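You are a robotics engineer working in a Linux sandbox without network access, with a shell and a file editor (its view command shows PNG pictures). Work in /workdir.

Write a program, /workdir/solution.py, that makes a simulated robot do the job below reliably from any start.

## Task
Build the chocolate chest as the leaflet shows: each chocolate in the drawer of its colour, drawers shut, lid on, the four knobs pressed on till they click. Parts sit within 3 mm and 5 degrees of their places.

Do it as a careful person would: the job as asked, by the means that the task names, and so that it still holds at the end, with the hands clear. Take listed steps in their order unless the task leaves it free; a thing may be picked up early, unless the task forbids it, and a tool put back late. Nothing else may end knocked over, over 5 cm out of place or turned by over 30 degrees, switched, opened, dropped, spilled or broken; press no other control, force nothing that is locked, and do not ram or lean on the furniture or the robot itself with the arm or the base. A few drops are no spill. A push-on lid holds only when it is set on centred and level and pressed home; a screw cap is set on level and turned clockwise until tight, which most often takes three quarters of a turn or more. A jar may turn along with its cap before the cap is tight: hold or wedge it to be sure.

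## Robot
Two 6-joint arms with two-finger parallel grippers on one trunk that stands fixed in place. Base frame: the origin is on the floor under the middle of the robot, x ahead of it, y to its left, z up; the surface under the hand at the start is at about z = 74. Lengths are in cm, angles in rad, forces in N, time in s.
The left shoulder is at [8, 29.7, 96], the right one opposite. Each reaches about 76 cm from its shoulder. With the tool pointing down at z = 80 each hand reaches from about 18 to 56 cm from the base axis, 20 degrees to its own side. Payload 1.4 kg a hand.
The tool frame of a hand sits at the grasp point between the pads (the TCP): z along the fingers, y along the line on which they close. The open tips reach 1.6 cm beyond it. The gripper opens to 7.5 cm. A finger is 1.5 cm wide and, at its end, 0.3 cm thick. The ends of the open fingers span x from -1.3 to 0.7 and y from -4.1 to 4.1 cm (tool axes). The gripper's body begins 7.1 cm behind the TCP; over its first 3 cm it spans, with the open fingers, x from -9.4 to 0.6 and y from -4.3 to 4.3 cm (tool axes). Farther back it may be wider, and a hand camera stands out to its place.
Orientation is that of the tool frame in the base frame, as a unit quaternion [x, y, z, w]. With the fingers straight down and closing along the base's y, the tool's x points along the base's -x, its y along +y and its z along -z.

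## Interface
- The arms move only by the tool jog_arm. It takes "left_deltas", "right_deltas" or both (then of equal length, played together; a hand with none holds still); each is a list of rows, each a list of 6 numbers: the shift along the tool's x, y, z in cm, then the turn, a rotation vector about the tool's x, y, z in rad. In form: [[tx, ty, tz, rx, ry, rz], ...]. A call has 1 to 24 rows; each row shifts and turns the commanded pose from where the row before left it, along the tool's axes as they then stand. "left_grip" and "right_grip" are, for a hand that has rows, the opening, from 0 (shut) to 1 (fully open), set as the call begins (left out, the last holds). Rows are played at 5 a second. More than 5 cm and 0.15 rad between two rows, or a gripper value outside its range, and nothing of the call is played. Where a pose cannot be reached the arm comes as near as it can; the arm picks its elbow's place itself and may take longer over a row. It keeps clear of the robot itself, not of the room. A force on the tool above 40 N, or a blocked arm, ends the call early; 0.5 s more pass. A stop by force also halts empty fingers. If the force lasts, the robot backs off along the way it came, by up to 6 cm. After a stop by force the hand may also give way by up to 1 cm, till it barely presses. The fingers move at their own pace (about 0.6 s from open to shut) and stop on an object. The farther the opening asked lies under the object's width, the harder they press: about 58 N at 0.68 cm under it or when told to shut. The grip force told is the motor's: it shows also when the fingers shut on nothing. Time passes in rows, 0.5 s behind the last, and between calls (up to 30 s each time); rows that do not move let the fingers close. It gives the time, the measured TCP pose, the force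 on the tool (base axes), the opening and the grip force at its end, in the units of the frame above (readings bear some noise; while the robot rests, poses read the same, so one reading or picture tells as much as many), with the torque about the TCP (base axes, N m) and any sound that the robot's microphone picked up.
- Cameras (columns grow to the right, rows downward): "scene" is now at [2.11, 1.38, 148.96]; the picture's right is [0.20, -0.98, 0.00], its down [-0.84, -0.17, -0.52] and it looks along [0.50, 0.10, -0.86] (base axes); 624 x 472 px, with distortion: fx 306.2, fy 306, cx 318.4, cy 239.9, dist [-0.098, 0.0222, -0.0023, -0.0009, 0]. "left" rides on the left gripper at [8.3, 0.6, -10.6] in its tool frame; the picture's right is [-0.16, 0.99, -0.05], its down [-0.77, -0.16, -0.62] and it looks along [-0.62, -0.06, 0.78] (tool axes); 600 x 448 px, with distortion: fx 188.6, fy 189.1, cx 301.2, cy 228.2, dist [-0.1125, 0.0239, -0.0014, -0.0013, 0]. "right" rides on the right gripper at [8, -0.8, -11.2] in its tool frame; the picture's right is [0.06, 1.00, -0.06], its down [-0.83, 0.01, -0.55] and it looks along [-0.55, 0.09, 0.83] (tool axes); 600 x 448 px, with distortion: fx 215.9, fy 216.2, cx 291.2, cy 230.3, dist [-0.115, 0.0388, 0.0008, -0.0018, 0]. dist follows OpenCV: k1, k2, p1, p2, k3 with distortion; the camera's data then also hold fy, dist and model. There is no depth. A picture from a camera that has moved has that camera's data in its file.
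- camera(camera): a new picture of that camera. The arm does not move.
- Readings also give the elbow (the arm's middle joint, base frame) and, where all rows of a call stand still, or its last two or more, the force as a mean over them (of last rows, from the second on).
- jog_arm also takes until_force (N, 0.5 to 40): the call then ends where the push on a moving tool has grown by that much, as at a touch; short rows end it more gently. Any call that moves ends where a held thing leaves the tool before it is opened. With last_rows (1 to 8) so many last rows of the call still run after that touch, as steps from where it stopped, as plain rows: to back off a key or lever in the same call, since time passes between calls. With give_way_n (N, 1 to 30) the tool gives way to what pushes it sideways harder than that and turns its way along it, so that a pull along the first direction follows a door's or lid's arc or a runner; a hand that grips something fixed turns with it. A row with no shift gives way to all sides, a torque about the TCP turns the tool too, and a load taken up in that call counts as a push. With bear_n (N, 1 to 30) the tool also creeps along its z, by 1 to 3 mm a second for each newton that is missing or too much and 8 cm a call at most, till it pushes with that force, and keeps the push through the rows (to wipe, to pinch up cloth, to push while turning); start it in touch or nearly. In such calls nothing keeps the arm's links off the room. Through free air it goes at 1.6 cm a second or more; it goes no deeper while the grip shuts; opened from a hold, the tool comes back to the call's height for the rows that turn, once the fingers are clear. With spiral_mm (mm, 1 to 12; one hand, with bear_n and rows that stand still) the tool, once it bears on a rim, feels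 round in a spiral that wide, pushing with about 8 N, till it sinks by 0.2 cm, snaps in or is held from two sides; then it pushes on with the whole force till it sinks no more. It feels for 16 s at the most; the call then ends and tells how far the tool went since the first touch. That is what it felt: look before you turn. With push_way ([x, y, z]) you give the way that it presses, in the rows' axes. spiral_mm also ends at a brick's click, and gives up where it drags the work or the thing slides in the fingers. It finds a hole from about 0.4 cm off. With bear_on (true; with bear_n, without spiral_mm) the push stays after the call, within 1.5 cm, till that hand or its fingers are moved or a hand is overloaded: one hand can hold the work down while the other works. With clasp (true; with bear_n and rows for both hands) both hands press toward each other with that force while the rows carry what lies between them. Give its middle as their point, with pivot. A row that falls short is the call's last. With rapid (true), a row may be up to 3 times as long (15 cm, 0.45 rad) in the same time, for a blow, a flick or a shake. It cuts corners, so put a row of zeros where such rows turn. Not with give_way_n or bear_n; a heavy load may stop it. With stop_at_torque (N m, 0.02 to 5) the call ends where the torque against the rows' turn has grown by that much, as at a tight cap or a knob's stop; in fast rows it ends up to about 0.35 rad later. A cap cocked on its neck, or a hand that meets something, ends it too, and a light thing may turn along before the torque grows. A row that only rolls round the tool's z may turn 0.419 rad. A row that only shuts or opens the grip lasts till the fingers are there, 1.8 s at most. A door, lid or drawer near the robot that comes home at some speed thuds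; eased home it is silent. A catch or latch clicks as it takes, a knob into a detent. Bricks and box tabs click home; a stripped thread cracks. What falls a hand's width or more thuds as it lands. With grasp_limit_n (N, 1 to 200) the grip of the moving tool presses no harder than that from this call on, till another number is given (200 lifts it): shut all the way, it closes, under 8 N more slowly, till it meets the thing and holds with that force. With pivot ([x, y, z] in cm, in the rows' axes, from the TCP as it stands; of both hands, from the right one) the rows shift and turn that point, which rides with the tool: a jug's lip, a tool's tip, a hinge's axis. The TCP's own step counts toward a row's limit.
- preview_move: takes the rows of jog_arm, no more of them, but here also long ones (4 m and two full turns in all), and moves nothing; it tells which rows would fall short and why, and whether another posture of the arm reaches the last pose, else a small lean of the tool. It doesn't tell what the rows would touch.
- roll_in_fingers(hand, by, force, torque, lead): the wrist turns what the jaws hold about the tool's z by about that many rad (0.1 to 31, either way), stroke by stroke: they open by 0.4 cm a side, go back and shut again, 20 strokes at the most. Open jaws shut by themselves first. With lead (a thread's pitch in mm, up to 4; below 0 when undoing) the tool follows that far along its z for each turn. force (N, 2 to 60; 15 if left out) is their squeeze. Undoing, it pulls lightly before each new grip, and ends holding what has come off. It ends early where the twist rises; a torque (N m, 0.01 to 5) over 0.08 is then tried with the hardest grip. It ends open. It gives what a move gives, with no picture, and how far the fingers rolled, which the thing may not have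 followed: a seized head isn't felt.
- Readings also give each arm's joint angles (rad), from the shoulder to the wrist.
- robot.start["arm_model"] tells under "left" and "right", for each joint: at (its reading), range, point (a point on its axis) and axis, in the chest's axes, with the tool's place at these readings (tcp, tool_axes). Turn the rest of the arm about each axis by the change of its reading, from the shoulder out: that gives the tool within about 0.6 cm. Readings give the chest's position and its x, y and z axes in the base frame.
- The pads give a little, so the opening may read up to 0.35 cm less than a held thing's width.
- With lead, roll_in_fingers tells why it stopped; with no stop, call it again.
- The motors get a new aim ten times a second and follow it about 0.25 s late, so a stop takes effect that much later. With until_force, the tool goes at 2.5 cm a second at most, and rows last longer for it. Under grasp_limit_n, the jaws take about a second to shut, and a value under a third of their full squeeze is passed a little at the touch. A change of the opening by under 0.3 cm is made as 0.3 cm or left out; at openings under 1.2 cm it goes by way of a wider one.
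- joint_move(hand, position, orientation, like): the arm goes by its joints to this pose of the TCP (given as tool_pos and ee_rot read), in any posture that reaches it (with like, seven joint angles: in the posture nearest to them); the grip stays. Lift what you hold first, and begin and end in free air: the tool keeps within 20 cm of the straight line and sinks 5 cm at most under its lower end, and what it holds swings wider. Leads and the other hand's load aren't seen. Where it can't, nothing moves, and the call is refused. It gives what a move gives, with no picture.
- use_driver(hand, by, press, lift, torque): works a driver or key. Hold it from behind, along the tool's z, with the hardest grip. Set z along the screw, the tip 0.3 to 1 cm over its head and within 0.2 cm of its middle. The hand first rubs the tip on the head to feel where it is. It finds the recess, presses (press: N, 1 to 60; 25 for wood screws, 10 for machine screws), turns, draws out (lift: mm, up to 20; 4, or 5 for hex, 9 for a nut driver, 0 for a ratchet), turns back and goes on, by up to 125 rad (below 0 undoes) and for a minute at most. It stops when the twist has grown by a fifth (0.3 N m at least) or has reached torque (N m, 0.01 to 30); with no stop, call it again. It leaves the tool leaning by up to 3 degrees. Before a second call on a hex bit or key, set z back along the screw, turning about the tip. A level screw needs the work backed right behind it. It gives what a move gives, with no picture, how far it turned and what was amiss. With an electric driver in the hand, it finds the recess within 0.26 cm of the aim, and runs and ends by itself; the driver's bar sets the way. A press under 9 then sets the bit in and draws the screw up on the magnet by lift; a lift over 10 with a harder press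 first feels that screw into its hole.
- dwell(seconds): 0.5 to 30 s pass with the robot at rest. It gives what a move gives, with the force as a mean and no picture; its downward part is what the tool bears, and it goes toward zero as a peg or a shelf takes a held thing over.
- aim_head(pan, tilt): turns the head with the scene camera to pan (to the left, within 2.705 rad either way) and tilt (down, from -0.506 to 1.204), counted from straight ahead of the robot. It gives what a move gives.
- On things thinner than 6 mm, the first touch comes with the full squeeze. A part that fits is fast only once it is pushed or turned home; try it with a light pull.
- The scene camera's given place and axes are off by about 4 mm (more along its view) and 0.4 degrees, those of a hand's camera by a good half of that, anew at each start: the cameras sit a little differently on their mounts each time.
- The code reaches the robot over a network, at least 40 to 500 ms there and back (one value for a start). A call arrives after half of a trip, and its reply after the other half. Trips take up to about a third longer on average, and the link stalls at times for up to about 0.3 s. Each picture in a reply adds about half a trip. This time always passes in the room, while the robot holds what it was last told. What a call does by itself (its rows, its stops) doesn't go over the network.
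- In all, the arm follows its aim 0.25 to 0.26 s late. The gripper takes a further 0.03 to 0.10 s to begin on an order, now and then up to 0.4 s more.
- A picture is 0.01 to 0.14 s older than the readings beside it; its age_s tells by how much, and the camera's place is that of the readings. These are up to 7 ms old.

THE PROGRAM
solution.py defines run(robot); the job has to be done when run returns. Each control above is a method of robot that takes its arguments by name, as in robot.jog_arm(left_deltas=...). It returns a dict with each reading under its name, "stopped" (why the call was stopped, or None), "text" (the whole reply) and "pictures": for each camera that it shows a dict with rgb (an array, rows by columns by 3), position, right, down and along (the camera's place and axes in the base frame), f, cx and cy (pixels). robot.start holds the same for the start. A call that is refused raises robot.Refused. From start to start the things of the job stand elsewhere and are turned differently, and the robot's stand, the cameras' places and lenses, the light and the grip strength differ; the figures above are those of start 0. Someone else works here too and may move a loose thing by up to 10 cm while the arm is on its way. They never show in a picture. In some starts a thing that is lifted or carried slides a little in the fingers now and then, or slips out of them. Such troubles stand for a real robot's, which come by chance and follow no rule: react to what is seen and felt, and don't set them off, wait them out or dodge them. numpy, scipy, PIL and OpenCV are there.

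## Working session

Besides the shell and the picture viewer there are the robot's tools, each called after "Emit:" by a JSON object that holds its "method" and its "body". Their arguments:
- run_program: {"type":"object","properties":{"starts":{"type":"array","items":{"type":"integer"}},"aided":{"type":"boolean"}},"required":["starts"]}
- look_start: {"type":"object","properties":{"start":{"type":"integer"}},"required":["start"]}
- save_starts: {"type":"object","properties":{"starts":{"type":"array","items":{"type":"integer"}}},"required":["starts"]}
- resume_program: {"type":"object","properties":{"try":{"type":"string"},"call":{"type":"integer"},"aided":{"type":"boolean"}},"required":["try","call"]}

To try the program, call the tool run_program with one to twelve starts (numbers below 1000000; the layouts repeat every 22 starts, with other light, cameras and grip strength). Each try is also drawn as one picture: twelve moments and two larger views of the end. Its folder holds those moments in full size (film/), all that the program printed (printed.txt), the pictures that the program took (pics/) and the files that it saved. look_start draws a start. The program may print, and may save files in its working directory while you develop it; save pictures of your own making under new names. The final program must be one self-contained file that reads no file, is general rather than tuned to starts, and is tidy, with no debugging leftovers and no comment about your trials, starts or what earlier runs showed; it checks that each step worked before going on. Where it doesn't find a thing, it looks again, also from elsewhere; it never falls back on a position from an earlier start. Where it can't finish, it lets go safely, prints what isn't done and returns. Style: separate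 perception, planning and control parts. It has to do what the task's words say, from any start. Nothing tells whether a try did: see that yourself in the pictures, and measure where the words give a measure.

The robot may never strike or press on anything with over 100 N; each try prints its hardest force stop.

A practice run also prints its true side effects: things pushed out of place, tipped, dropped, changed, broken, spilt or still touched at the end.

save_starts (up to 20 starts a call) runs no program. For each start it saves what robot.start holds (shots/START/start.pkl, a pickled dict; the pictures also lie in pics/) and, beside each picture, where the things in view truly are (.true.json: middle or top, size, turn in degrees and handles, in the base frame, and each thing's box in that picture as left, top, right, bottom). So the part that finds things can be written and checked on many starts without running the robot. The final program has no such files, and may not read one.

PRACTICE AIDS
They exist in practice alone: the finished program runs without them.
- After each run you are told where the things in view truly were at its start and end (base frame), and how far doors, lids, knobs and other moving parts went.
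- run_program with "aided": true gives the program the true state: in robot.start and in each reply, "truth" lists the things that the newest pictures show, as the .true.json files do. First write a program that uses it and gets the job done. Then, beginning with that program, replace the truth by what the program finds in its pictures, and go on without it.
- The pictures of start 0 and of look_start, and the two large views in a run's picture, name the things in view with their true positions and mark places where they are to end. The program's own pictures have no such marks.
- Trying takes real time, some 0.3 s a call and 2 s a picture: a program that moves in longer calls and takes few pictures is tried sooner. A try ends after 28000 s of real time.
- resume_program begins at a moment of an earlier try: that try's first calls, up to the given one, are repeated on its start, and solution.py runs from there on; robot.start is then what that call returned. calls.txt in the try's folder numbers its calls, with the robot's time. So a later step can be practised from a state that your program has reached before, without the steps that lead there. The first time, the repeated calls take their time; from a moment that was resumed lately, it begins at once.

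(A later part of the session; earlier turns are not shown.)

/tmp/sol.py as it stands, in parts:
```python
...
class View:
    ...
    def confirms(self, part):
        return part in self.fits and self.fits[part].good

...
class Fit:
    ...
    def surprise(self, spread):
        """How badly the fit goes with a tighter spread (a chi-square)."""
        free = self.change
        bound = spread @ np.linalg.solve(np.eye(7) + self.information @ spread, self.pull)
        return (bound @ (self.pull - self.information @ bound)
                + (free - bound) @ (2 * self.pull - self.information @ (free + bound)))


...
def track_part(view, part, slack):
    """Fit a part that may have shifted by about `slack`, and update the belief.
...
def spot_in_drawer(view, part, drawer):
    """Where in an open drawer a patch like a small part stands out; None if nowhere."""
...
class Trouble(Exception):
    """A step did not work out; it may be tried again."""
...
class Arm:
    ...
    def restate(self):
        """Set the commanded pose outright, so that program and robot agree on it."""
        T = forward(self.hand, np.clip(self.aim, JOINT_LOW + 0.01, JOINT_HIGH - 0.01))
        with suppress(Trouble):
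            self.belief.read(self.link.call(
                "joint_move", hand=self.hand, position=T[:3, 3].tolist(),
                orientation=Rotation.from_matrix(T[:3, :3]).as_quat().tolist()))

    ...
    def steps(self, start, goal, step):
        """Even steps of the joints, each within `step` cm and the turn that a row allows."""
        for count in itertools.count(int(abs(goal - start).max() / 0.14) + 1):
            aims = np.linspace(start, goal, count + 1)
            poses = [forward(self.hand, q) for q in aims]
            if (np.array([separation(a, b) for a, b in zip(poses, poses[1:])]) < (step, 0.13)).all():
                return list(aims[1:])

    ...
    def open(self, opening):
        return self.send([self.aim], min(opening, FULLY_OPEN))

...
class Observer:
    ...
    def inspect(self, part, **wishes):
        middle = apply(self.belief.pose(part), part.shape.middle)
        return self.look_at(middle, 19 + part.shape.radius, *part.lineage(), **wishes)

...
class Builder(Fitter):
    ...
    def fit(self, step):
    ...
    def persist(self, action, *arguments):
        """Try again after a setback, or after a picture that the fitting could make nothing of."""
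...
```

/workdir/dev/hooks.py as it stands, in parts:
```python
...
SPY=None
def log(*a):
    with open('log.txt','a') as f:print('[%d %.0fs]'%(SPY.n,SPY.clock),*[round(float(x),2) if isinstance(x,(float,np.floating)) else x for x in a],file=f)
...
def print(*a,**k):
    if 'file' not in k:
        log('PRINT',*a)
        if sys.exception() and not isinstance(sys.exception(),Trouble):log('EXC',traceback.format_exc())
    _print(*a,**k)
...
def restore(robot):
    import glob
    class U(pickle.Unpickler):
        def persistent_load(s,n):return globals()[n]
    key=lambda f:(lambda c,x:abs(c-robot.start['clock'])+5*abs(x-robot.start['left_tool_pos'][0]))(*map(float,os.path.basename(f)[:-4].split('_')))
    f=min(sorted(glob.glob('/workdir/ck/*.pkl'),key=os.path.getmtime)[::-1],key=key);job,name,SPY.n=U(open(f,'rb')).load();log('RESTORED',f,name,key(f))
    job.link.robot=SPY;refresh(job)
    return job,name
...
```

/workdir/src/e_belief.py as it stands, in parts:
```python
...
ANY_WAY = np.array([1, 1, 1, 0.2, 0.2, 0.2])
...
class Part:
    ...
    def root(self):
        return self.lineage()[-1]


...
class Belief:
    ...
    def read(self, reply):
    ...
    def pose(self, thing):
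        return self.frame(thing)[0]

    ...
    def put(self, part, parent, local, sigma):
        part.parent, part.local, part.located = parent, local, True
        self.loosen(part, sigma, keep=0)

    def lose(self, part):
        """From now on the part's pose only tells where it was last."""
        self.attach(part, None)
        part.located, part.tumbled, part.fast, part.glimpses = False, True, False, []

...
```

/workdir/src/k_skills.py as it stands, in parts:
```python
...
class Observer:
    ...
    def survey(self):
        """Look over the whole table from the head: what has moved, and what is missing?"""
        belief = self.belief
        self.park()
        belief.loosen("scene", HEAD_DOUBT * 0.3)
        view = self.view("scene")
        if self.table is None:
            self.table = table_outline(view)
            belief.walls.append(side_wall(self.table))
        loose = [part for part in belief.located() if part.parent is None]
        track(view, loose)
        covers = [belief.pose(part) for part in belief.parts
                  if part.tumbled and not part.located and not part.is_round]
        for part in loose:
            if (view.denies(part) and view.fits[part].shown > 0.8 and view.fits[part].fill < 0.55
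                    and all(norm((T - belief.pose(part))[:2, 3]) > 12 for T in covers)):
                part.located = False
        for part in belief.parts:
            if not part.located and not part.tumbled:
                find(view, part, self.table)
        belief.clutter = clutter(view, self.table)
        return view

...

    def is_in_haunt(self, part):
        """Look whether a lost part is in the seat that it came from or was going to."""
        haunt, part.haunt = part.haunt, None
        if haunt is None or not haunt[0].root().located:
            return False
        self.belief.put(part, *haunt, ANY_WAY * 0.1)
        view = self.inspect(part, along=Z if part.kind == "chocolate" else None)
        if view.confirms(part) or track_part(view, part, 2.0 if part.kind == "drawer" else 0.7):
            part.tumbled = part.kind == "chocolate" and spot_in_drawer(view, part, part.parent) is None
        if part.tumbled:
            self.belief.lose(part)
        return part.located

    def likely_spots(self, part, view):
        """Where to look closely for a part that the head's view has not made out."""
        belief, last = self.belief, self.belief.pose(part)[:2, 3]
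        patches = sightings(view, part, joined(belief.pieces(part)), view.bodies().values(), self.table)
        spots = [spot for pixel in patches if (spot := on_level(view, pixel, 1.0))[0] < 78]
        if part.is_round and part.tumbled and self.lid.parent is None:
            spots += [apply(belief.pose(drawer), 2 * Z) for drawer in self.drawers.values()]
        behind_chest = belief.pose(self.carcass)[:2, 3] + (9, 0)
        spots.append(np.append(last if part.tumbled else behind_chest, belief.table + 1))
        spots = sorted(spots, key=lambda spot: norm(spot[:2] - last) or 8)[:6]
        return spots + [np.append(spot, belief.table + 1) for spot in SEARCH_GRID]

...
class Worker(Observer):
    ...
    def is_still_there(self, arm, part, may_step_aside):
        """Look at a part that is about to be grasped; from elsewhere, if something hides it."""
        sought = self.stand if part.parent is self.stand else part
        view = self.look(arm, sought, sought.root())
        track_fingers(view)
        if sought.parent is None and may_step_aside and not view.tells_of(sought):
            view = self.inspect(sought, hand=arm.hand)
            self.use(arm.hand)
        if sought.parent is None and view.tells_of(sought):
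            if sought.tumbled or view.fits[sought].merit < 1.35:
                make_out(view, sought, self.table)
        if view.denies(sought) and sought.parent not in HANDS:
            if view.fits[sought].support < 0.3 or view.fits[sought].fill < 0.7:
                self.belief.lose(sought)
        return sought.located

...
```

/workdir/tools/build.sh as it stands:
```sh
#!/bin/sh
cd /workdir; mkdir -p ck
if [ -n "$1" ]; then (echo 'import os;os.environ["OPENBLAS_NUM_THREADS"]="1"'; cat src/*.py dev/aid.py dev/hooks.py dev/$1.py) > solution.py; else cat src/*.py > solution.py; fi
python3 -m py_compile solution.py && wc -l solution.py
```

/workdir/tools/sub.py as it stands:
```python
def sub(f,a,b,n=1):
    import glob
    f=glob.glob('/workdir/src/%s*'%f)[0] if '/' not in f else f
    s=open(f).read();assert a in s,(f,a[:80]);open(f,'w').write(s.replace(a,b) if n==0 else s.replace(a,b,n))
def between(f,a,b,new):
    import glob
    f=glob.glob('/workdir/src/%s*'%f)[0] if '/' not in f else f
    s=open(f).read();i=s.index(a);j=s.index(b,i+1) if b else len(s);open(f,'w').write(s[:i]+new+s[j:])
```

```bash
cd /workdir; python3 tools/ov.py 096_start1064 1.6 260 1 804; cp /tmp/ov.png /tmp/a.png; python3 tools/ov.py 096_start1066 2.6 160 2 172 175; python3 -c "
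import cv2,numpy as np
a=cv2.imread('/tmp/a.png');b=cv2.imread('/tmp/ov.png');h=max(a.shape[0],b.shape[0]);p=lambda i:np.pad(i,((0,h-i.shape[0]),(0,0),(0,0)))
cv2.imwrite('/tmp/ov.png',np.hstack([p(a),p(b)]))"; sed -n '/^class Fit/,$p' src/f_tracker.py
```

```text
class Fit:
    """Fits one body to a view. `spread` is the covariance of its twist and growth."""

    def __init__(self, view, body, others, spread, search=True):
        self.view, self.body, self.spread = view, body, spread
        self.others = [b for b in others if may_hide(body, b)]
        self.mat = inv(view.camera()[0]) @ pose(Z * (view.belief.table + MAT))
        self.change = np.zeros(7)
        self.good, self.support, self.fill, self.shown, self.surface = False, 0.0, 0.0, 0.0, None
        if not self.trace():
            return
        doubt = self.doubt() * search
        if doubt > 2.0:
            self.lock_on(doubt)
            if not self.trace():
                return
        if doubt > 1.0:
            self.snap(5)
            self.snap(4)
            if not self.trace():
                return
        self.snap(3)
        self.snap(2)
        self.judge()

    def placed(self):
        shape, T, scale = self.body
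        return shape, screw(self.change[:6]) @ T, scale * (1 + self.change[6])

    def trace(self):
        shape, T, _ = self.placed()
        lens = self.view.lens
        self.zoom = lens.f / max(norm(apply(T, shape.middle)), 8.0)
        self.stage = Stage(lens, [self.placed()] + self.others, self.mat)
        self.spacing = np.clip(self.zoom * shape.radius / 20, 1.2, 5.0)
        self.outline = self.stage.outline(0, self.spacing)
        self.traced_at = self.change.copy()
        self.motion = pixel_jacobian(lens, self.outline.points, T[:3, 3])
        self.across = np.einsum("ni,nik->nk", self.outline.normals, self.motion)
        return len(self.across) >= 8

    def doubt(self):
        return math.sqrt(np.mean(np.sum(self.across @ self.spread * self.across, axis=1)))

    def lock_on(self, doubt):
        """A random search, from blurred to sharp, for the pose that puts the colours right."""
        pick = slice(None, None, len(self.across) // 90 + 1)
        o, rng = self.outline, np.random.default_rng(0)
        top = int(np.clip(math.log2(min(doubt, self.zoom * self.body[0].radius / 2)), 1, 4))
        spread, prior = self.spread * 2, np.linalg.pinv(self.spread, hermitian=True)
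        for level in np.round(np.linspace(top, 0, 6)).astype(int):
            values, vectors = np.linalg.eigh(spread)
            trials = self.change + rng.normal(size=(300, 7)) * np.sqrt(abs(values)) @ vectors.T
            pixels = (o.pixels[pick] + np.einsum("nik,mk->mni", self.motion[pick], trials))
            pixels, score = pixels / 2 ** level, 0
            for colour in np.unique([o.before[pick], o.after[pick]]):
                sign = (o.after[pick] == colour) * 1.0 - (o.before[pick] == colour)
                if TELLING[colour] and sign.any():
                    step, at = (o.normals[pick] * sign[:, None])[sign != 0] * 1.2, pixels[:, sign != 0]
                    chart = self.view.colour_map(colour, level)
                    score = score + TELLING[colour] * (sample(chart, at + step)
                                                       - 0.8 * sample(chart, at - step)).sum(axis=1)
            score = score / pixels.shape[1] - 0.002 * np.sum(trials @ prior * trials, axis=1)
            best = trials[np.argsort(-score)[:24]]
            self.change, spread = best[:10].mean(axis=0), np.cov(best.T) + 0.08 * spread

    def snap(self, reach):
        """Pull the outline onto the nearest fitting edges."""
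        moved = SimpleNamespace(**vars(self.outline))
        moved.pixels = moved.pixels + self.motion @ (self.change - self.traced_at)
        offsets, quality = match_edges(self.view.image, moved, reach)
        self.edge = moved
        J, aim = self.across, offsets + self.across @ self.change
        weight = min(1.0, 1.5 / math.sqrt(len(J))) / (0.4 ** 2 + (0.02 * self.zoom) ** 2)
        for width in (reach * 0.7, reach * 0.5, reach * 0.4, reach * 0.4):
            w = weight * quality / (1 + ((aim - J @ self.change) / width) ** 2) ** 2
            self.information, self.pull = J.T * w @ J, J.T * w @ aim
            self.change = self.spread @ np.linalg.solve(
                np.eye(7) + self.information @ self.spread, self.pull)
        self.misses = np.where(quality > 0.25, aim - J @ self.change, np.inf)
        zoom = np.maximum(self.view.lens.f / self.outline.points[:, 2] - 5, self.zoom)
        self.matched = abs(self.misses) < 0.8 + 0.02 * zoom

    def judge(self):
        """Share of the edges found, share of the surface in the right colour, share unhidden."""
        stage, count = self.stage, len(self.body[0].solids)
        low = np.maximum(stage.low[:count].min(axis=0), -200)
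        high = np.minimum(stage.high[:count].max(axis=0), np.add(stage.lens.size, 200))
        pixels = low + (high - low) * (np.mgrid[:18, :18].reshape(2, -1).T + 0.5) / 18
        shown = stage.cast(pixels)[1]
        own = (stage.body[shown] == 0) & lookup(stage.lens.valid, pixels)
        alone = Stage(stage.lens, stage.placed[:1], self.mat).cast(pixels)[1] >= 0
        colours = stage.colours[shown[own]]
        fit = likeness(lookup(self.view.hsv, pixels[own]), colours)
        self.fill = (fit * TELLING[colours]).sum() / max(TELLING[colours].sum(), 1e-6)
        self.fill = min(1.0, self.fill + 0.15 * self.body[0].is_round.all())
        self.shown, self.surface = own.sum() / max(alone.sum(), 1), pixels[own]
        _, cell, crowd = np.unique(self.outline.pixels // self.spacing @ (1, 1j),
                                   return_inverse=True, return_counts=True)
        sure = np.where(self.outline.polarity == 0, 1.0, 0.3) * self.outline.points[:, 2] / crowd[cell]
        self.support = (self.matched * sure).sum() / sure.sum()
        self.good = (self.support > 0.45 and self.fill > 0.5 and self.support + self.fill > 1.2
                     and not (self.body[0].is_round.all() and (self.spill() > 0.3 or self.is_twin())))

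    def is_twin(self):
        """Whether the fit has settled on another known thing of the same look."""
        shape, T, scale = self.placed()
        sight = unit(apply(T, shape.middle * scale))
        return any(norm(np.cross(sight, apply(U, s.middle * k))) < 0.6 for s, U, k in self.others
                   if np.array_equal(s.colours, shape.colours))

    def spill(self):
        """Share of the outline beyond which the body's colour goes on, where bare table should be."""
        edge, table = self.edge, COLOUR["table"]
        outward = (edge.after == table) * 1.0 - (edge.before == table)
        beyond = edge.pixels + edge.normals * outward[:, None] * (3 + 0.4 * self.zoom)
        same = likeness(lookup(self.view.hsv, beyond), self.body[0].colours[0]) > 0.5
        return np.mean(same & (outward != 0))

    def mottle(self):
        """Share of the flat outer faces that is much darker or lighter than the rest of its face."""
        stage, (shape, T, scale) = self.stage, self.placed()
        depth, shown, normals = stage.cast(self.surface)
        points = stage.lens.rays(self.surface) * depth[:, None] - apply(T, shape.middle * scale)
        height = np.sum(points * normals, axis=1)
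        faces = np.unique(np.c_[stage.colours[shown], normals, height].round(2), axis=0,
                          return_inverse=True)[1].ravel()
        light = np.log(lookup(self.view.hsv, self.surface)[:, 2] + 10)
        usual = np.array([np.median(light[faces == face]) for face in range(faces.max() + 1)])
        odd = ramp(abs(light - usual[faces]), 0.1, 0.3)
        return np.mean(odd * (height > 0) * ~shape.is_round[shown])

    @cached_property
    def merit(self):
        """From 0 to 2. Round things look much alike from all sides, so there the bar is higher."""
        if not self.good:
            return 0.0
        if not self.body[0].is_round.all():
            return self.support + self.fill - self.mottle()
        misses = (self.misses - np.median(self.misses[self.matched])) / (0.25 + 0.025 * self.zoom)
        return np.mean(1 / (1 + misses ** 2)) + self.fill

    def surprise(self, spread):
        """How badly the fit goes with a tighter spread (a chi-square)."""
        free = self.change
        bound = spread @ np.linalg.solve(np.eye(7) + self.information @ spread, self.pull)
        return (bound @ (self.pull - self.information @ bound)
                + (free - bound) @ (2 * self.pull - self.information @ (free + bound)))


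def relative(view, thing):
    """How a thing's twist in the camera's frame, and its growth, depend on the state."""
    belief, (camera, camera_J) = view.belief, view.camera()
    growth = belief.columns("scale", [[isinstance(thing, Part) / belief.scale]])
    return np.vstack([adjoint(inv(camera)) @ (belief.frame(thing)[1] - camera_J), growth])


def freedom(part):
    if part.parent in HANDS:
        return ON_PADS + np.array([0, 0.1, 0, 0.1, 0, 0.1]) * (part.kind == "lid")
    if part.parent is None or part.kind == "chocolate":
        return ON_TABLE
    return ON_RUNNERS if part.kind == "drawer" else ANY_WAY


def check_facing(view, drawer):
    """Weigh which end of a drawer shows the gold peg, and turn the model round if need be."""
    placed = view.bodies()
    _, T, scale = placed[drawer]
    lens, stage = view.lens, view.stage(list(placed.values()))
    for sign, end in ((1, T), (-1, T @ HALF_TURN)):
        peg = apply(end, (PEG[:3, 3] - Y * 0.3) * scale)
        face = apply(end, (PEG[:3, 3] + [(x, -0.02, z) for x in (-1.5, 1.5) for z in (-0.5, 0, 0.5)])
                     * scale)
        points = np.vstack([peg, face])
        size = 0.4 * lens.f / peg[2]
        if (-unit(peg) @ -end[:3, 1] < 0.25 or size < 2.2 or not lens.sees(points).all()
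                or (stage.cast(lens.project(points))[0] < points[:, 2] - 0.8).any()):
            continue
        spots = lens.project(peg) + np.mgrid[-5:6, -5:6].T * size / 5
        plain = np.median(sample(view.image, lens.project(face)[None])[0], axis=0)
        basis = np.c_[plain, unit(np.array([1.0, 0.8, 0.35])) * norm(plain)]
        gold = np.linalg.lstsq(basis, sample(view.image, spots).reshape(-1, 3).T, rcond=None)[0][1]
        gold = gold.reshape(11, 11) / (0.45 if drawer.flavour == "red" else 0.18)
        if gold[::10, ::10].max() < 1:
            drawer.facing += sign * np.clip(2 * gold[2:9, 2:9].max() - 2, -1, 1) * min(size / 3, 2)
    if drawer.facing < 0:
        drawer.local = drawer.local @ HALF_TURN
    drawer.facing = min(abs(drawer.facing), 2.5)


def track_part(view, part, slack):
    """Fit a part that may have shifted by about `slack`, and update the belief.

    What it carries is fitted along with it, as far as that is not in focus itself.
    """
    belief, J, placed = view.belief, relative(view, part), view.bodies()
    movers = {part} if view.confirms(part.root()) else {part, part.root()}
    spread = J @ belief.cov @ J.T
    loose = np.hstack([J[:, belief.slots[m]] * freedom(m) * slack for m in movers])
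    body = joined(belief.pieces(part, view.focus)), *placed[part][1:]
    others = [placed[thing] for thing in placed if thing not in belief.family(part, view.focus)]
    fit = Fit(view, body, others, spread * 1.5 + loose @ loose.T, slack > 0)
    if fit.good:
        if fit.surprise(spread) > 16:
            for mover in movers:
                belief.loosen(mover, freedom(mover) * max(slack, 0.2))
        belief.update(J, fit.information, fit.pull)
        if part.kind == "drawer" and part.root() is part:
            check_facing(view, part)
    view.fits[part] = fit
    return fit.good


def track_fingers(view):
    """The hand's own fingers tell how its camera sits on the bracket."""
    belief, J, placed = view.belief, relative(view, view.name), view.bodies()
    fit = Fit(view, placed.pop(view.name), list(placed.values()), J @ belief.cov @ J.T)
    if fit.good:
        belief.update(J, fit.information * 0.3, fit.pull * 0.3)


def track(view, focus=(), most=7):
    """Update the belief by the parts in focus and the other parts that show best."""
    belief, placed = view.belief, view.bodies()
    view.focus, sizes = focus, {}
    for part in belief.located():
        shape, T, scale = placed[part]
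        points = apply(T, shape.skin[::len(shape.skin) // 40 + 1] * scale)
        share = view.lens.sees(points).mean()
        edge_on = part.kind == "divider" and part.parent == view.name and abs(part.local[1, 0]) > 0.7
        if shape.traced.any() and not edge_on and share > (0.1 if part in focus else 0.5):
            sizes[part] = share * shape.radius / norm(points.mean(axis=0))
    for rank, part in enumerate(sorted(sizes, key=lambda p: (p.root() is not p, -sizes[p]))):
        if part in focus:
            if not track_part(view, part, 0.08) and view.fits[part].shown > 0.2:
                track_part(view, part, 0.7)
        elif rank < most and part.root() is part:
            track_part(view, part, 0.04)
```

View /tmp/ov.png

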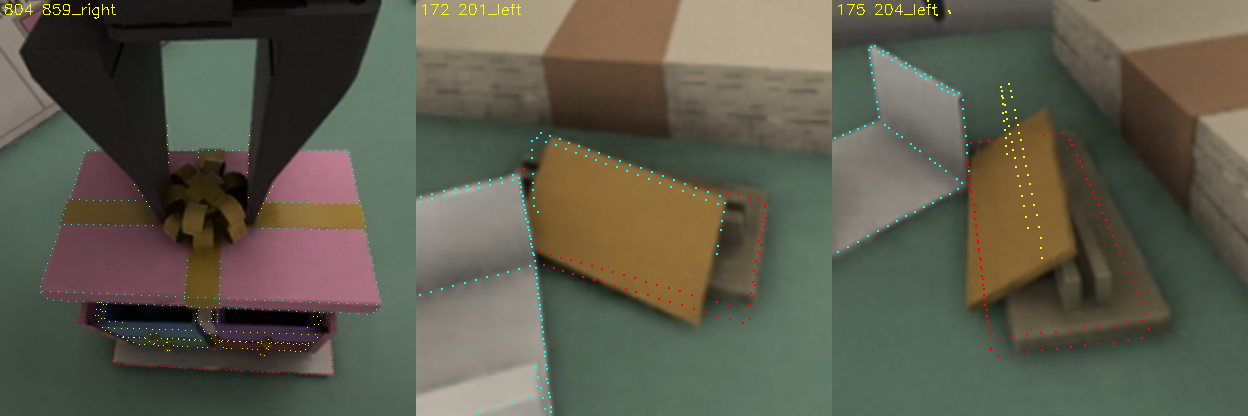

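```bash
cd /workdir; sed -n '/^    hint = FOOT_WEIGHT/,/^def read_leaflet/p' src/g_search.py | head -130; python3 - <<'E'
import glob,re,collections,numpy as np
C=collections.defaultdict(list);L=[];S=[]
for f in glob.glob('runs/0[7-9]*/log.txt'):
    for l in open(f):
        if '] look ' not in l:continue
        ms=re.findall(r'\| (?:\w+ )?(\w+) ([01]) (\S+) (\S+) (\S+) \[',l)
        for k,g,s,fi,sh in ms:
            s,fi,sh=map(float,(s,fi,sh))
            if g=='0' and s>0.65 and 0.25<fi<0.55:C[k].append((s,fi,sh))
            if k=='carcass' and '| lid' in l:L.append((int(g),s,fi,sh))
            if k=='stand' and len(ms)==1:S.append((int(g),s,fi,s+fi))
for k,v in C.items():print(k,len(v),np.percentile(v,[10,50,90],axis=0).round(2).tolist())
print(len(L),np.percentile(L,[0,1,5,20,50,90],axis=0).round(2));print(len(S),np.percentile(S,[0,2,5,20,50,90],axis=0).round(2))
E
```

```text
    hint = FOOT_WEIGHT[part.kind] * sign_of_foot(view, part, fit.placed()[1]) if part.is_round else 0
    return Guess(fit.merit + overlap / 2 + hint, fit.merit, found, askew)


def guesses(view, part, table, turns, spot=None):
    """Poses in which a view may show a part that lies in one of some ways, or (None) askew.

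    With a spot, only the patches nearest to it are tried.
    """
    belief, scale, shape = view.belief, view.belief.scale, joined(view.belief.pieces(part))
    others = [body for thing, body in view.bodies().items() if thing not in belief.family(part)]
    groups = ([headings(part, R) for R in turns] if turns
              else Rotation.random(1200, random_state=0).as_matrix().reshape(4, -1, 3, 3))
    pixels, matches = list(sightings(view, part, shape, others, table)), []
    each, in_all = (24, 40) if part.is_round else (6, 8 * len(turns)) if turns else (15, 60)
    if spot is not None:
        expected = view.lens.project(apply(inv(view.camera()[0]), spot))
        pixels = sorted(pixels, key=lambda pixel: norm(pixel - expected))[:1 if part.located else 3]
    for pixel, group in itertools.product(pixels, groups):
        rise = np.mean([apply(resting(shape, R, scale), shape.middle * scale)[2] for R in group[:20]])
        levels = levels_under(view, pixel, others) if turns else (0.5, 3.5, 7)
        for level in levels if part.tumbled else [0]:
            middle = on_level(view, pixel, level + rise)
            poses = [pose(middle - R @ shape.middle * scale, R) for R in group]
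            found = match_shapes(view, shape, part.colour, others, poses, middle)
            matches += sorted(found, key=lambda match: -match[0])[:each]
    matches = sorted(matches, key=lambda match: -match[0])[:in_all]
    if part.located and matches and not turns:
        matches.append((matches[0][0], belief.pose(part)))
    least_overlap = 0.33 if view.name == "scene" and part.kind == "knob" else 0.45
    weighed = [weigh(view, part, shape, others, T, overlap, not turns)
               for overlap, T in matches if overlap > least_overlap]
    return [guess for guess in weighed if guess.merit
            and (spot is None or norm(guess.pose[:3, 3] - spot) < (12 if part.located else 30))]


def half_turns(belief, plate, T):
    """The four poses in which a plate takes up the same room as at T."""
    middle = pose(plate.shape.middle * belief.scale)
    return [T @ middle @ pose(R=R) @ inv(middle)
            for R in (UPRIGHT, rot_x(math.pi), rot_y(math.pi), rot_z(math.pi))]


def adopt(view, part, guess):
    T, askew = guess.pose, guess.askew
    if part.kind == "divider":
        T = max(half_turns(view.belief, part, T), key=lambda U: U[2, 2])
        askew = askew or T[2, 2] > 0.5
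    sigma = ANY_WAY * 0.6 if askew else ON_TABLE * 0.8
    view.belief.put(part, None, shifted(T, -Z * view.belief.table), sigma)
    part.facing = 0.0
    track_part(view, part, 0.0)


def find(view, part, table):
    """Search a view for a part that stands upright."""
    found = guesses(view, part, table, [UPRIGHT])
    if found:
        adopt(view, part, max(found, key=lambda guess: guess.score))


def is_alike(part, T, U):
    """Whether two poses of a part are about the same, as far as its outline tells."""
    _, along, up = np.sum(T[:3, :3] * U[:3, :3], axis=0)
    return (norm(apply(T, part.shape.middle) - apply(U, part.shape.middle)) < 1.2
            and (abs(up) if part.kind == "divider" else up) > 0.92
            and (part.is_round or abs(along) > 0.95))


def gap_to_others(belief, part, T, shrink=0.0):
    """The distance, up to 1 cm, from a part at T that is made smaller by `shrink` to the others."""
    scale = belief.scale * (1 - shrink / part.shape.radius)
    body = part.shape, T @ pose(part.shape.middle * (belief.scale - scale)), scale
    return min(gap_between(body, (p.shape, belief.pose(p), belief.scale), 1.0)
               for p in belief.located() if p.root() is not part)


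def make_out(view, part, table, spot=None):
    """Search a close view for a part that may lie in any way, near a spot or its known place.

    Plain ways get the preference, and so do those that the last views have shown, too.
    """
    def rank(guess):
        earlier = [max([1.3] + [old.score for old in olds if is_alike(part, old.pose, guess.pose)])
                   for olds in part.glimpses]
        plain = (0.1 if part.tumbled else 0.3) * (tilt_of(guess.pose) < 0.1) - 0.2 * guess.askew
        overlaps = gap_to_others(belief, part, guess.pose, 0.8) < -0.05
        far = max(0, norm(apply(guess.pose, part.shape.middle) - spot) - 5)
        return np.mean([guess.score, *earlier]) + plain - 0.4 * overlaps - 0.04 * far

    belief = view.belief
    if spot is None:
        spot = apply(belief.pose(part), part.shape.middle)
    found = guesses(view, part, table, [UPRIGHT, *TIPPED[part.kind]], spot)
    if part.tumbled and not part.is_round and all(guess.merit < 1.6 for guess in found):
        found += [guess for guess in guesses(view, part, table, None, spot)
                  if guess.merit > 1.3 and gap_to_others(belief, part, guess.pose) < 0.8]
        if part.located and view.confirms(part):
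            found.append(Guess(view.fits[part].merit + 0.4, 0, belief.pose(part), True))
    if found:
        best, part.glimpses = max(found, key=rank), [found, *part.glimpses[:4]]
        if not (part.located and view.confirms(part) and is_alike(part, belief.pose(part), best.pose)):
            adopt(view, part, best)
    return part.located and view.confirms(part)


def spot_in_drawer(view, part, drawer):
    """Where in an open drawer a patch like a small part stands out; None if nowhere."""
    placed, lens = view.bodies(), view.lens
    placed.pop(part, None)
    spots = np.mgrid[-2.2:2.3:0.2, -2.8:2.9:0.2, 1.7:2].reshape(3, -1).T
    points = apply(placed[drawer][1], spots * view.belief.scale)
    depth = view.stage(list(placed.values())).cast(lens.project(points))[0]
    seen = lens.sees(points) & (depth > points[:, 2])
    hsv = lookup(view.hsv, lens.project(points[seen]))
    vivid, choices = likeness(hsv, part.colour) * vividness(hsv), [(0.14, None)]
    for spot in spots[::3]:
        apart = norm(spots[seen] - spot, axis=1) / part.shape.high[0]
        patch, rest = vivid[apart < 0.7], vivid[apart > 1.25]
        if len(patch) > 25 * part.shape.high[0] ** 2 and len(rest) > 120:
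            choices.append((patch.mean() - np.percentile(rest, 80), spot))
    return max(choices, key=lambda choice: choice[0])[1]


def find_in_drawers(view, part):
    """Whether a small part is seen to have fallen into a drawer."""
    for drawer in view.belief.located():
        if part.is_round and drawer.kind == "drawer" and view.confirms(drawer.root()):
            spot = spot_in_drawer(view, part, drawer)
            if spot is not None:
drawer 57 [[0.68, 0.28, 0.02], [0.8, 0.4, 0.05], [0.95, 0.5, 0.09]]
carcass 16 [[0.72, 0.38, 0.24], [0.78, 0.45, 0.26], [0.84, 0.48, 0.38]]
chocolate 1 [[0.94, 0.48, 0.27], [0.94, 0.48, 0.27], [0.94, 0.48, 0.27]]
649 [[0.   0.58 0.33 0.11]
 [0.   0.61 0.44 0.15]
 [1.   0.64 0.59 0.2 ]
 [1.   0.7  0.68 0.27]
 [1.   0.76 0.76 0.39]
 [1.   0.82 0.88 0.69]]
116 [[0.   0.17 0.58 0.93]
 [0.   0.2  0.68 1.  ]
 [1.   0.52 0.75 1.27]
 [1.   0.71 0.87 1.62]
 [1.   0.85 0.91 1.75]
 [1.   0.92 0.96 1.85]]
```

```bash
cd /workdir; python3 - <<'E'
exec(open('tools/sub.py').read())
sub('f_','''    What it carries is fitted along with it, as far as that is not in focus itself.
''','''    What it carries is fitted along with it, as far as that is not in focus itself.
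    The chest's colours fade in the shadow of its lid, so its edges may vouch for it alone.
''')
sub('f_','''    if fit.good:
        if fit.surprise(spread) > 16:''','''    fit.good = fit.good or part.kind == "carcass" and fit.support > 0.68 and fit.fill > 0.3
    if fit.good:
        if fit.surprise(spread) > 16:''')
between('k_','''    def is_in_haunt(self, part):''','''    def likely_spots''','''    def is_in_slot(self):
        """Whether the divider stands in its stand; from one side alone it might be leaning on it."""
        views = (self.inspect(self.stand, along=way) for way in self.belief.pose(self.stand)[:3, 1::-1].T)
        return all(view.confirms(self.stand) and view.fits[self.stand].fill > 0.78 for view in views)

    def is_in_haunt(self, part):
        """Look whether a lost part is in the seat that it came from or was going to."""
        haunt, part.haunt = part.haunt, None
        if haunt is None or not haunt[0].root().located:
            return False
        self.belief.put(part, *haunt, ANY_WAY * 0.1)
        if part is self.divider:
            part.tumbled = not self.is_in_slot()
        else:
            view = self.inspect(part, along=Z if part.kind == "chocolate" else None)
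            if view.confirms(part) or track_part(view, part, 2.0 if part.kind == "drawer" else 0.7):
                part.tumbled = (part.kind == "chocolate"
                                and spot_in_drawer(view, part, part.parent) is None)
        if part.tumbled:
            self.belief.lose(part)
        return part.located

''')
sub('k_','''                self.belief.lose(sought)
        return sought.located''','''                self.belief.lose(part)
        return part.located''')
sub('k_','''                part.located = False
        raise Trouble(f"the {part.name} is not to be seen")''','''                part.located = False
        if part is self.divider.parent is self.stand:
            part.tumbled = False
            self.belief.lose(self.divider)
        raise Trouble(f"the {part.name} is not to be seen")''')
sub('dev/hooks.py',"f=min(sorted(","f=globals().get('FORCE_CK') or min(sorted(")
E
grep -n "CHECKPOINT" runs/096_start1066/log.txt; ls -lt ck | head -8; sed -n '/def add_part/,$p' src/e_belief.py | head -40; grep -n "CHECKPOINT 9" runs/096_start1064/log.txt
```

```text
30:[61 96s] CHECKPOINT -1
total 14589316
-rw-r--r-- 1 agent agent 10298917 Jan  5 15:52 2173.6_41.61.pkl
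-rw-r--r-- 1 agent agent 10298811 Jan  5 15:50 2051.4_36.98.pkl
-rw-r--r-- 1 agent agent 10305548 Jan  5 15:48 2124.6_39.51.pkl
-rw-r--r-- 1 agent agent 10298422 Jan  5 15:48 1894.5_41.71.pkl
-rw-r--r-- 1 agent agent 10258493 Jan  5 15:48 1873.9_36.71.pkl
-rw-r--r-- 1 agent agent 10298097 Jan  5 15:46 1777.6_37.59.pkl
-rw-r--r-- 1 agent agent 10258120 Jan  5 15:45 1744.9_31.42.pkl
    def add_part(self, kind, flavour=None):
        part = Part(kind, flavour)
        self.parts.append(part)
        self.declare(part, np.zeros(6))
        return part

    def located(self):
        return [part for part in self.parts if part.located and part.root().located]

    def family(self, part, without=()):
        """The part and all that it carries."""
        return [part] + [kin for child in self.parts
                         if child.parent is part and child.located and child not in without
                         for kin in self.family(child, without)]

    def pieces(self, part, without=()):
        """The shapes of a part's family, and their poses on that part at scale 1."""
        poses = {kin: inv(self.pose(part)) @ self.pose(kin) for kin in self.family(part, without)}
        return [(kin.shape, pose(T[:3, 3] / self.scale, T[:3, :3])) for kin, T in poses.items()]

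    def put(self, part, parent, local, sigma):
        part.parent, part.local, part.located = parent, local, True
        self.loosen(part, sigma, keep=0)

    def lose(self, part):
        """From now on the part's pose only tells where it was last."""
        self.attach(part, None)
        part.located, part.tumbled, part.fast, part.glimpses = False, True, False, []

    def attach(self, part, parent):
        """Let the part ride on another parent from now on, without moving it."""
        (T, J), (carrier, carrier_J) = self.frame(part), self.frame(parent)
        change = np.eye(len(self.mean))
        change[self.slots[part]] = adjoint(inv(pose(T[:3, 3], carrier[:3, :3]))) @ (J - carrier_J)
        self.cov = change @ self.cov @ change.T
        part.parent, part.local = parent, inv(carrier) @ T
583:[782 1190s] CHECKPOINT 9
```

```bash
cd /workdir; find ck -mmin +400 -name '*.pkl' -delete; t=$(awk '$1==61{print $2}' runs/096_start1066/calls.txt); ls -l ck/${t}_*; f=$(ls -t ck/${t}_* | head -1); cat > dev/x19.py <<E
FORCE_CK='/workdir/$f'
def experiment(job,name):
    B=job.belief;B.read(SPY.start)
    for a in job.arms.values():a.aim=a.q;a.restate()
    d=job.divider;d.haunt=(d.parent,d.local);B.lose(d)
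    job.carcass.located=False;job.chocolates['purple'].located=False
    try:
        job.persist(job.fit,job.steps[0])
    except Trouble as t:print(t)
TRIES=6
E
tools/build.sh x19
```

```text
-rw-r--r-- 1 agent agent 10255734 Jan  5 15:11 ck/96.0_46.47.pkl
3441 solution.py
```

Emit:
{"method": "resume_program", "body": {"try": "096_start1066", "call": 166, "aided": true}}

```text
start 1066: the program ran to its end; ended at 547 s after 178 calls; force stops 0; side effects: none; picture: runs/097_start1066/film.png
truly, at the start (base frame, cm): chest carcass middle [57.0, 9.8, 78.2], turned 129.0 degrees; gold divider middle [52.1, 54.7, 75.9], turned 5.0 degrees; white shelf insert middle [42.3, 55.9, 75.5], turned 37.0 degrees; gold bow lid middle [51.9, -12.9, 75.2], turned -80.0 degrees; blue paper drawer middle [57.8, 35.1, 75.2], turned 62.0 degrees; blue foil chocolate middle [31.6, -3.9, 74.7], turned -35.0 degrees; green paper drawer middle [37.8, 41.3, 75.2], turned 115.0 degrees; green foil chocolate middle [70.2, -1.1, 74.7], turned -95.0 degrees; purple paper drawer middle [62.8, 26.6, 75.2], turned -92.0 degrees; purple foil chocolate middle [45.4, 6.5, 74.7], turned 160.0 degrees; red paper drawer middle [49.5, 25.0, 75.2], turned -90.0 degrees; red foil chocolate middle [60.0, -8.8, 74.7], turned 101.0 degrees; gold drawer knob middle [32.1, -7.8, 74.5], turned 1.0 degrees; gold drawer knob middle [34.8, 28.6, 74.5], turned -85.0 degrees; gold drawer knob middle [33.2, 23.1, 74.5], turned 38.0 degrees; gold drawer knob middle [60.3, -25.1, 74.5], turned -59.0 degrees
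truly, at the end (base frame, cm): chest carcass middle [43.6, 2.0, 78.2], turned -126.0 degrees; gold divider middle [43.8, 1.8, 76.2], turned -126.0 degrees; gold bow lid middle [51.9, -12.9, 75.2], turned -80.0 degrees; blue paper drawer middle [57.8, 35.1, 75.2], turned 62.0 degrees; blue foil chocolate middle [31.6, -3.9, 74.7], turned -35.0 degrees; green paper drawer middle [37.8, 41.3, 75.2], turned 115.0 degrees; green foil chocolate middle [70.2, -1.1, 74.7], turned -95.0 degrees; purple paper drawer middle [62.8, 26.6, 75.2], turned -92.0 degrees; purple foil chocolate middle [28.1, 15.5, 74.7], turned -170.0 degrees; red paper drawer middle [49.5, 25.0, 75.2], turned -90.0 degrees; red foil chocolate middle [60.0, -8.8, 74.7], turned 101.0 degrees; gold drawer knob middle [32.1, -7.8, 74.5], turned 1.0 degrees; gold drawer knob middle [34.8, 28.6, 74.5], turned -85.0 degrees; gold drawer knob middle [33.2, 23.1, 74.5], turned 38.0 degrees; gold drawer knob middle [60.3, -25.1, 74.5], turned -59.0 degrees; leaflet middle [80.0, 24.8, 86.1], turned -82.0 degrees
cpu 50 calls 239
```

```bash
cd /workdir; grep -v "glide\|STEER" runs/097_start1066/log.txt | head -30 | cut -c1-170; tools/build.sh x18
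```

```text
[61 251s] RESTORED /workdir/ck/96.0_46.47.pkl -1 184.8
[66 259s] SURVEY missing ['divider'] wall [ 0.09 -1.   -0.   67.6 ] off []
[66 259s] LOOKAT [52. 55. 75.]
[69 265s] look l [-0.9  0.6 -0.6 -0.1 -0.2 -0.1] 1 | stand 0 0.38 0.48 1.00 [-0.  0.  0.  0.  0.  0.]
[72 271s] SURVEY missing ['divider'] wall [ 0.09 -1.   -0.   67.6 ] off []
[72 271s] LOOKAT [52. 55. 75.]
[75 276s] look l [-1.   0.6  0.2 -0.1 -0.3  0.2] 3
[75 276s] FIND divider True 1.85 [48.8 54.7  1.1] 5 up [-0.9  0.1  0.4] askew:2.31 -100:1.94 001:1.82 23s true (1.0, -175.0, 125)
[75 276s] LOOKAT [50. 55. 76.]
[78 303s] look l [ 0.5  0.8  0.4 -0.1  0.1  0.2] 6 | divider 1 0.81 0.99 0.81 [ 7.1  1.   0.4 -0.4 -6.9  2.1]
[78 303s] FIND divider True 1.75 [49.2 54.9  0.5] 7 up [-0.8  0.1  0.5] askew:2.15 8s true (0.7, -175.0, 125)
[83 318s] look l [-0.6 -0.8 -0.3  0.  -0.1  0.1] 3 | divider 1 0.92 1.00 0.99 [ 0.7  0.3  0.1  0.4 -0.8 -0.9]
[88 331s] SURVEY missing ['divider'] wall [ 0.09 -1.   -0.   67.6 ] off []
[88 331s] LOOKAT [50. 47. 75.]
[91 336s] look l [-0.1  0.5 -0.4 -0.1 -0.1  0.1] 5
[91 336s] FIND divider True 1.56 [50.1 48.2 -0.1] 0 up [-0.   0.1  1. ] -100:2.17 001:1.85 0s true (1.5, -87.0, 90)
[91 336s] LOOKAT [50. 48. 76.]
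[94 341s] look l [-0.3 -0.2 -0.3  0.1 -0.1  0. ] 4 | divider 0 0.57 0.60 1.00 [-0. -0. -0.  0. -0.  0.]
[94 341s] FIND divider True 1.55 [52.5 47.9  0.1] 172 up [-1.  0.  0.] -100:2.0 0s true (0.8, -87.0, 90)
[94 341s] PICK divider left edges [-0.95  0.    1.72] 130 0 at [52.5 47.9  0.1] 172 up [-1.  0.  0.]
[97 346s] look l [ 0.1  0.1  0.   0.  -0.1  0. ] 4 | divider 1 0.62 0.97 0.95 [ 0.  -3.1  6.4 -9.3  0.   0. ]
[97 346s] FIND divider True 1.58 [51.9 49.8  0.1] -178 up [-1.  0.  0.] -100:2.0 0s true (1.9, -87.0, 90)
[97 346s] PICK divider left edges [-0.95  2.    1.72] 130 0 at [51.9 49.8  0.1] -178 up [-1.  0.  0.]
[99 348s] look l [-0.1  0.3  0.2  0.  -0.  -0.1] 4 | divider 1 0.66 1.00 0.87 [ 0.  -0.4  0.4 -0.3  0.   0. ]
[99 348s] FIND divider True 1.59 [51.8 49.8  0.1] -177 up [-1.  0.  0.] -100:2.1 0s true (1.9, -87.0, 90)
[101 349s] look l [-0.6  0.4 -0.4  0.1 -0.1 -0.1] 4 | divider 1 0.45 1.00 0.88 [ 0.   0.   0.2 -0.3  0.   0. ]
[101 349s] FIND divider True 1.85 [48.3 48.   0.6] 89 up [-1.   0.1  0. ] askew:2.08 -100:1.93 3s true (0.6, -87.0, 90)
[101 349s] PICK divider left edges [-0.95 -2.    1.72] -70 0 at [48.3 48.   0.6] 89 up [-1.   0.1  0. ]
[103 354s] look l [ 0.  -0.1 -0.5 -0.1 -0.1  0.1] 5 | divider 1 1.00 0.98 1.00 [-0.1 -0.4 -0.1  0.1  0.1 -0. ]
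[103 354s] FIND divider True 1.88 [48.3 47.9  0.7] 90 up [-1.   0.1  0. ] -100:2.07 0s true (0.6, -87.0, 90)
3437 solution.py
```

Emit:
{"method": "resume_program", "body": {"try": "096_start1064", "call": 782, "aided": true}}

```text
start 1064: the program ran to its end; ended at 1243 s after 36 calls; force stops 0; side effects: none; picture: runs/098_start1064/film.png
truly, at the start (base frame, cm): chest carcass middle [51.1, -15.2, 78.8], turned -117.0 degrees; gold divider middle [55.1, 36.9, 76.8], turned -2.0 degrees; white shelf insert middle [27.1, 27.9, 76.4], turned -121.0 degrees; gold bow lid middle [40.0, -32.9, 76.1], turned -95.0 degrees; green paper drawer middle [46.3, 18.7, 76.1], turned 97.0 degrees; green foil chocolate middle [33.3, 4.8, 75.7], turned 107.0 degrees; red paper drawer middle [56.0, 25.2, 76.1], turned 71.0 degrees; red foil chocolate middle [60.2, 17.0, 75.7], turned 125.0 degrees; blue paper drawer middle [45.1, 28.3, 76.1], turned -95.0 degrees; blue foil chocolate middle [41.3, -0.2, 75.7], turned 28.0 degrees; purple paper drawer middle [47.6, 9.9, 76.1], turned -96.0 degrees; purple foil chocolate middle [56.2, -1.1, 75.7], turned 138.0 degrees; gold drawer knob middle [48.6, 1.1, 75.5], turned -130.0 degrees; gold drawer knob middle [37.6, -2.8, 75.5], turned -11.0 degrees; gold drawer knob middle [59.6, 10.2, 75.5], turned 17.0 degrees; gold drawer knob middle [51.2, -38.0, 75.5], turned -136.0 degrees
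truly, at the end (base frame, cm): chest carcass middle [41.4, -3.0, 78.8], turned -132.0 degrees; gold divider middle [41.6, -3.1, 77.0], turned -132.0 degrees; white shelf insert middle [41.6, -3.2, 80.4], turned -132.0 degrees; gold bow lid middle [41.5, -3.2, 83.7], turned -132.0 degrees; green paper drawer middle [43.3, -0.7, 76.9], turned -132.0 degrees; green foil chocolate middle [43.6, -1.0, 76.7], turned 15.0 degrees; red paper drawer middle [39.4, -5.0, 76.9], turned -132.0 degrees; blue paper drawer middle [43.3, -0.7, 80.4], turned -132.0 degrees; blue foil chocolate middle [43.6, -1.1, 80.2], turned 37.0 degrees; purple paper drawer middle [39.3, -5.1, 80.4], turned -132.0 degrees; purple foil chocolate middle [39.5, -5.4, 80.2], turned 143.0 degrees; gold drawer knob middle [38.0, 37.5, 75.5], turned -132.0 degrees; gold drawer knob middle [33.9, 19.5, 75.5], turned -12.0 degrees; gold drawer knob middle [59.6, 10.2, 75.5], turned 17.0 degrees; gold drawer knob middle [51.2, -38.0, 75.5], turned -136.0 degrees; leaflet middle [76.6, 2.9, 88.4], turned -91.0 degrees
cpu 4 calls 818
```

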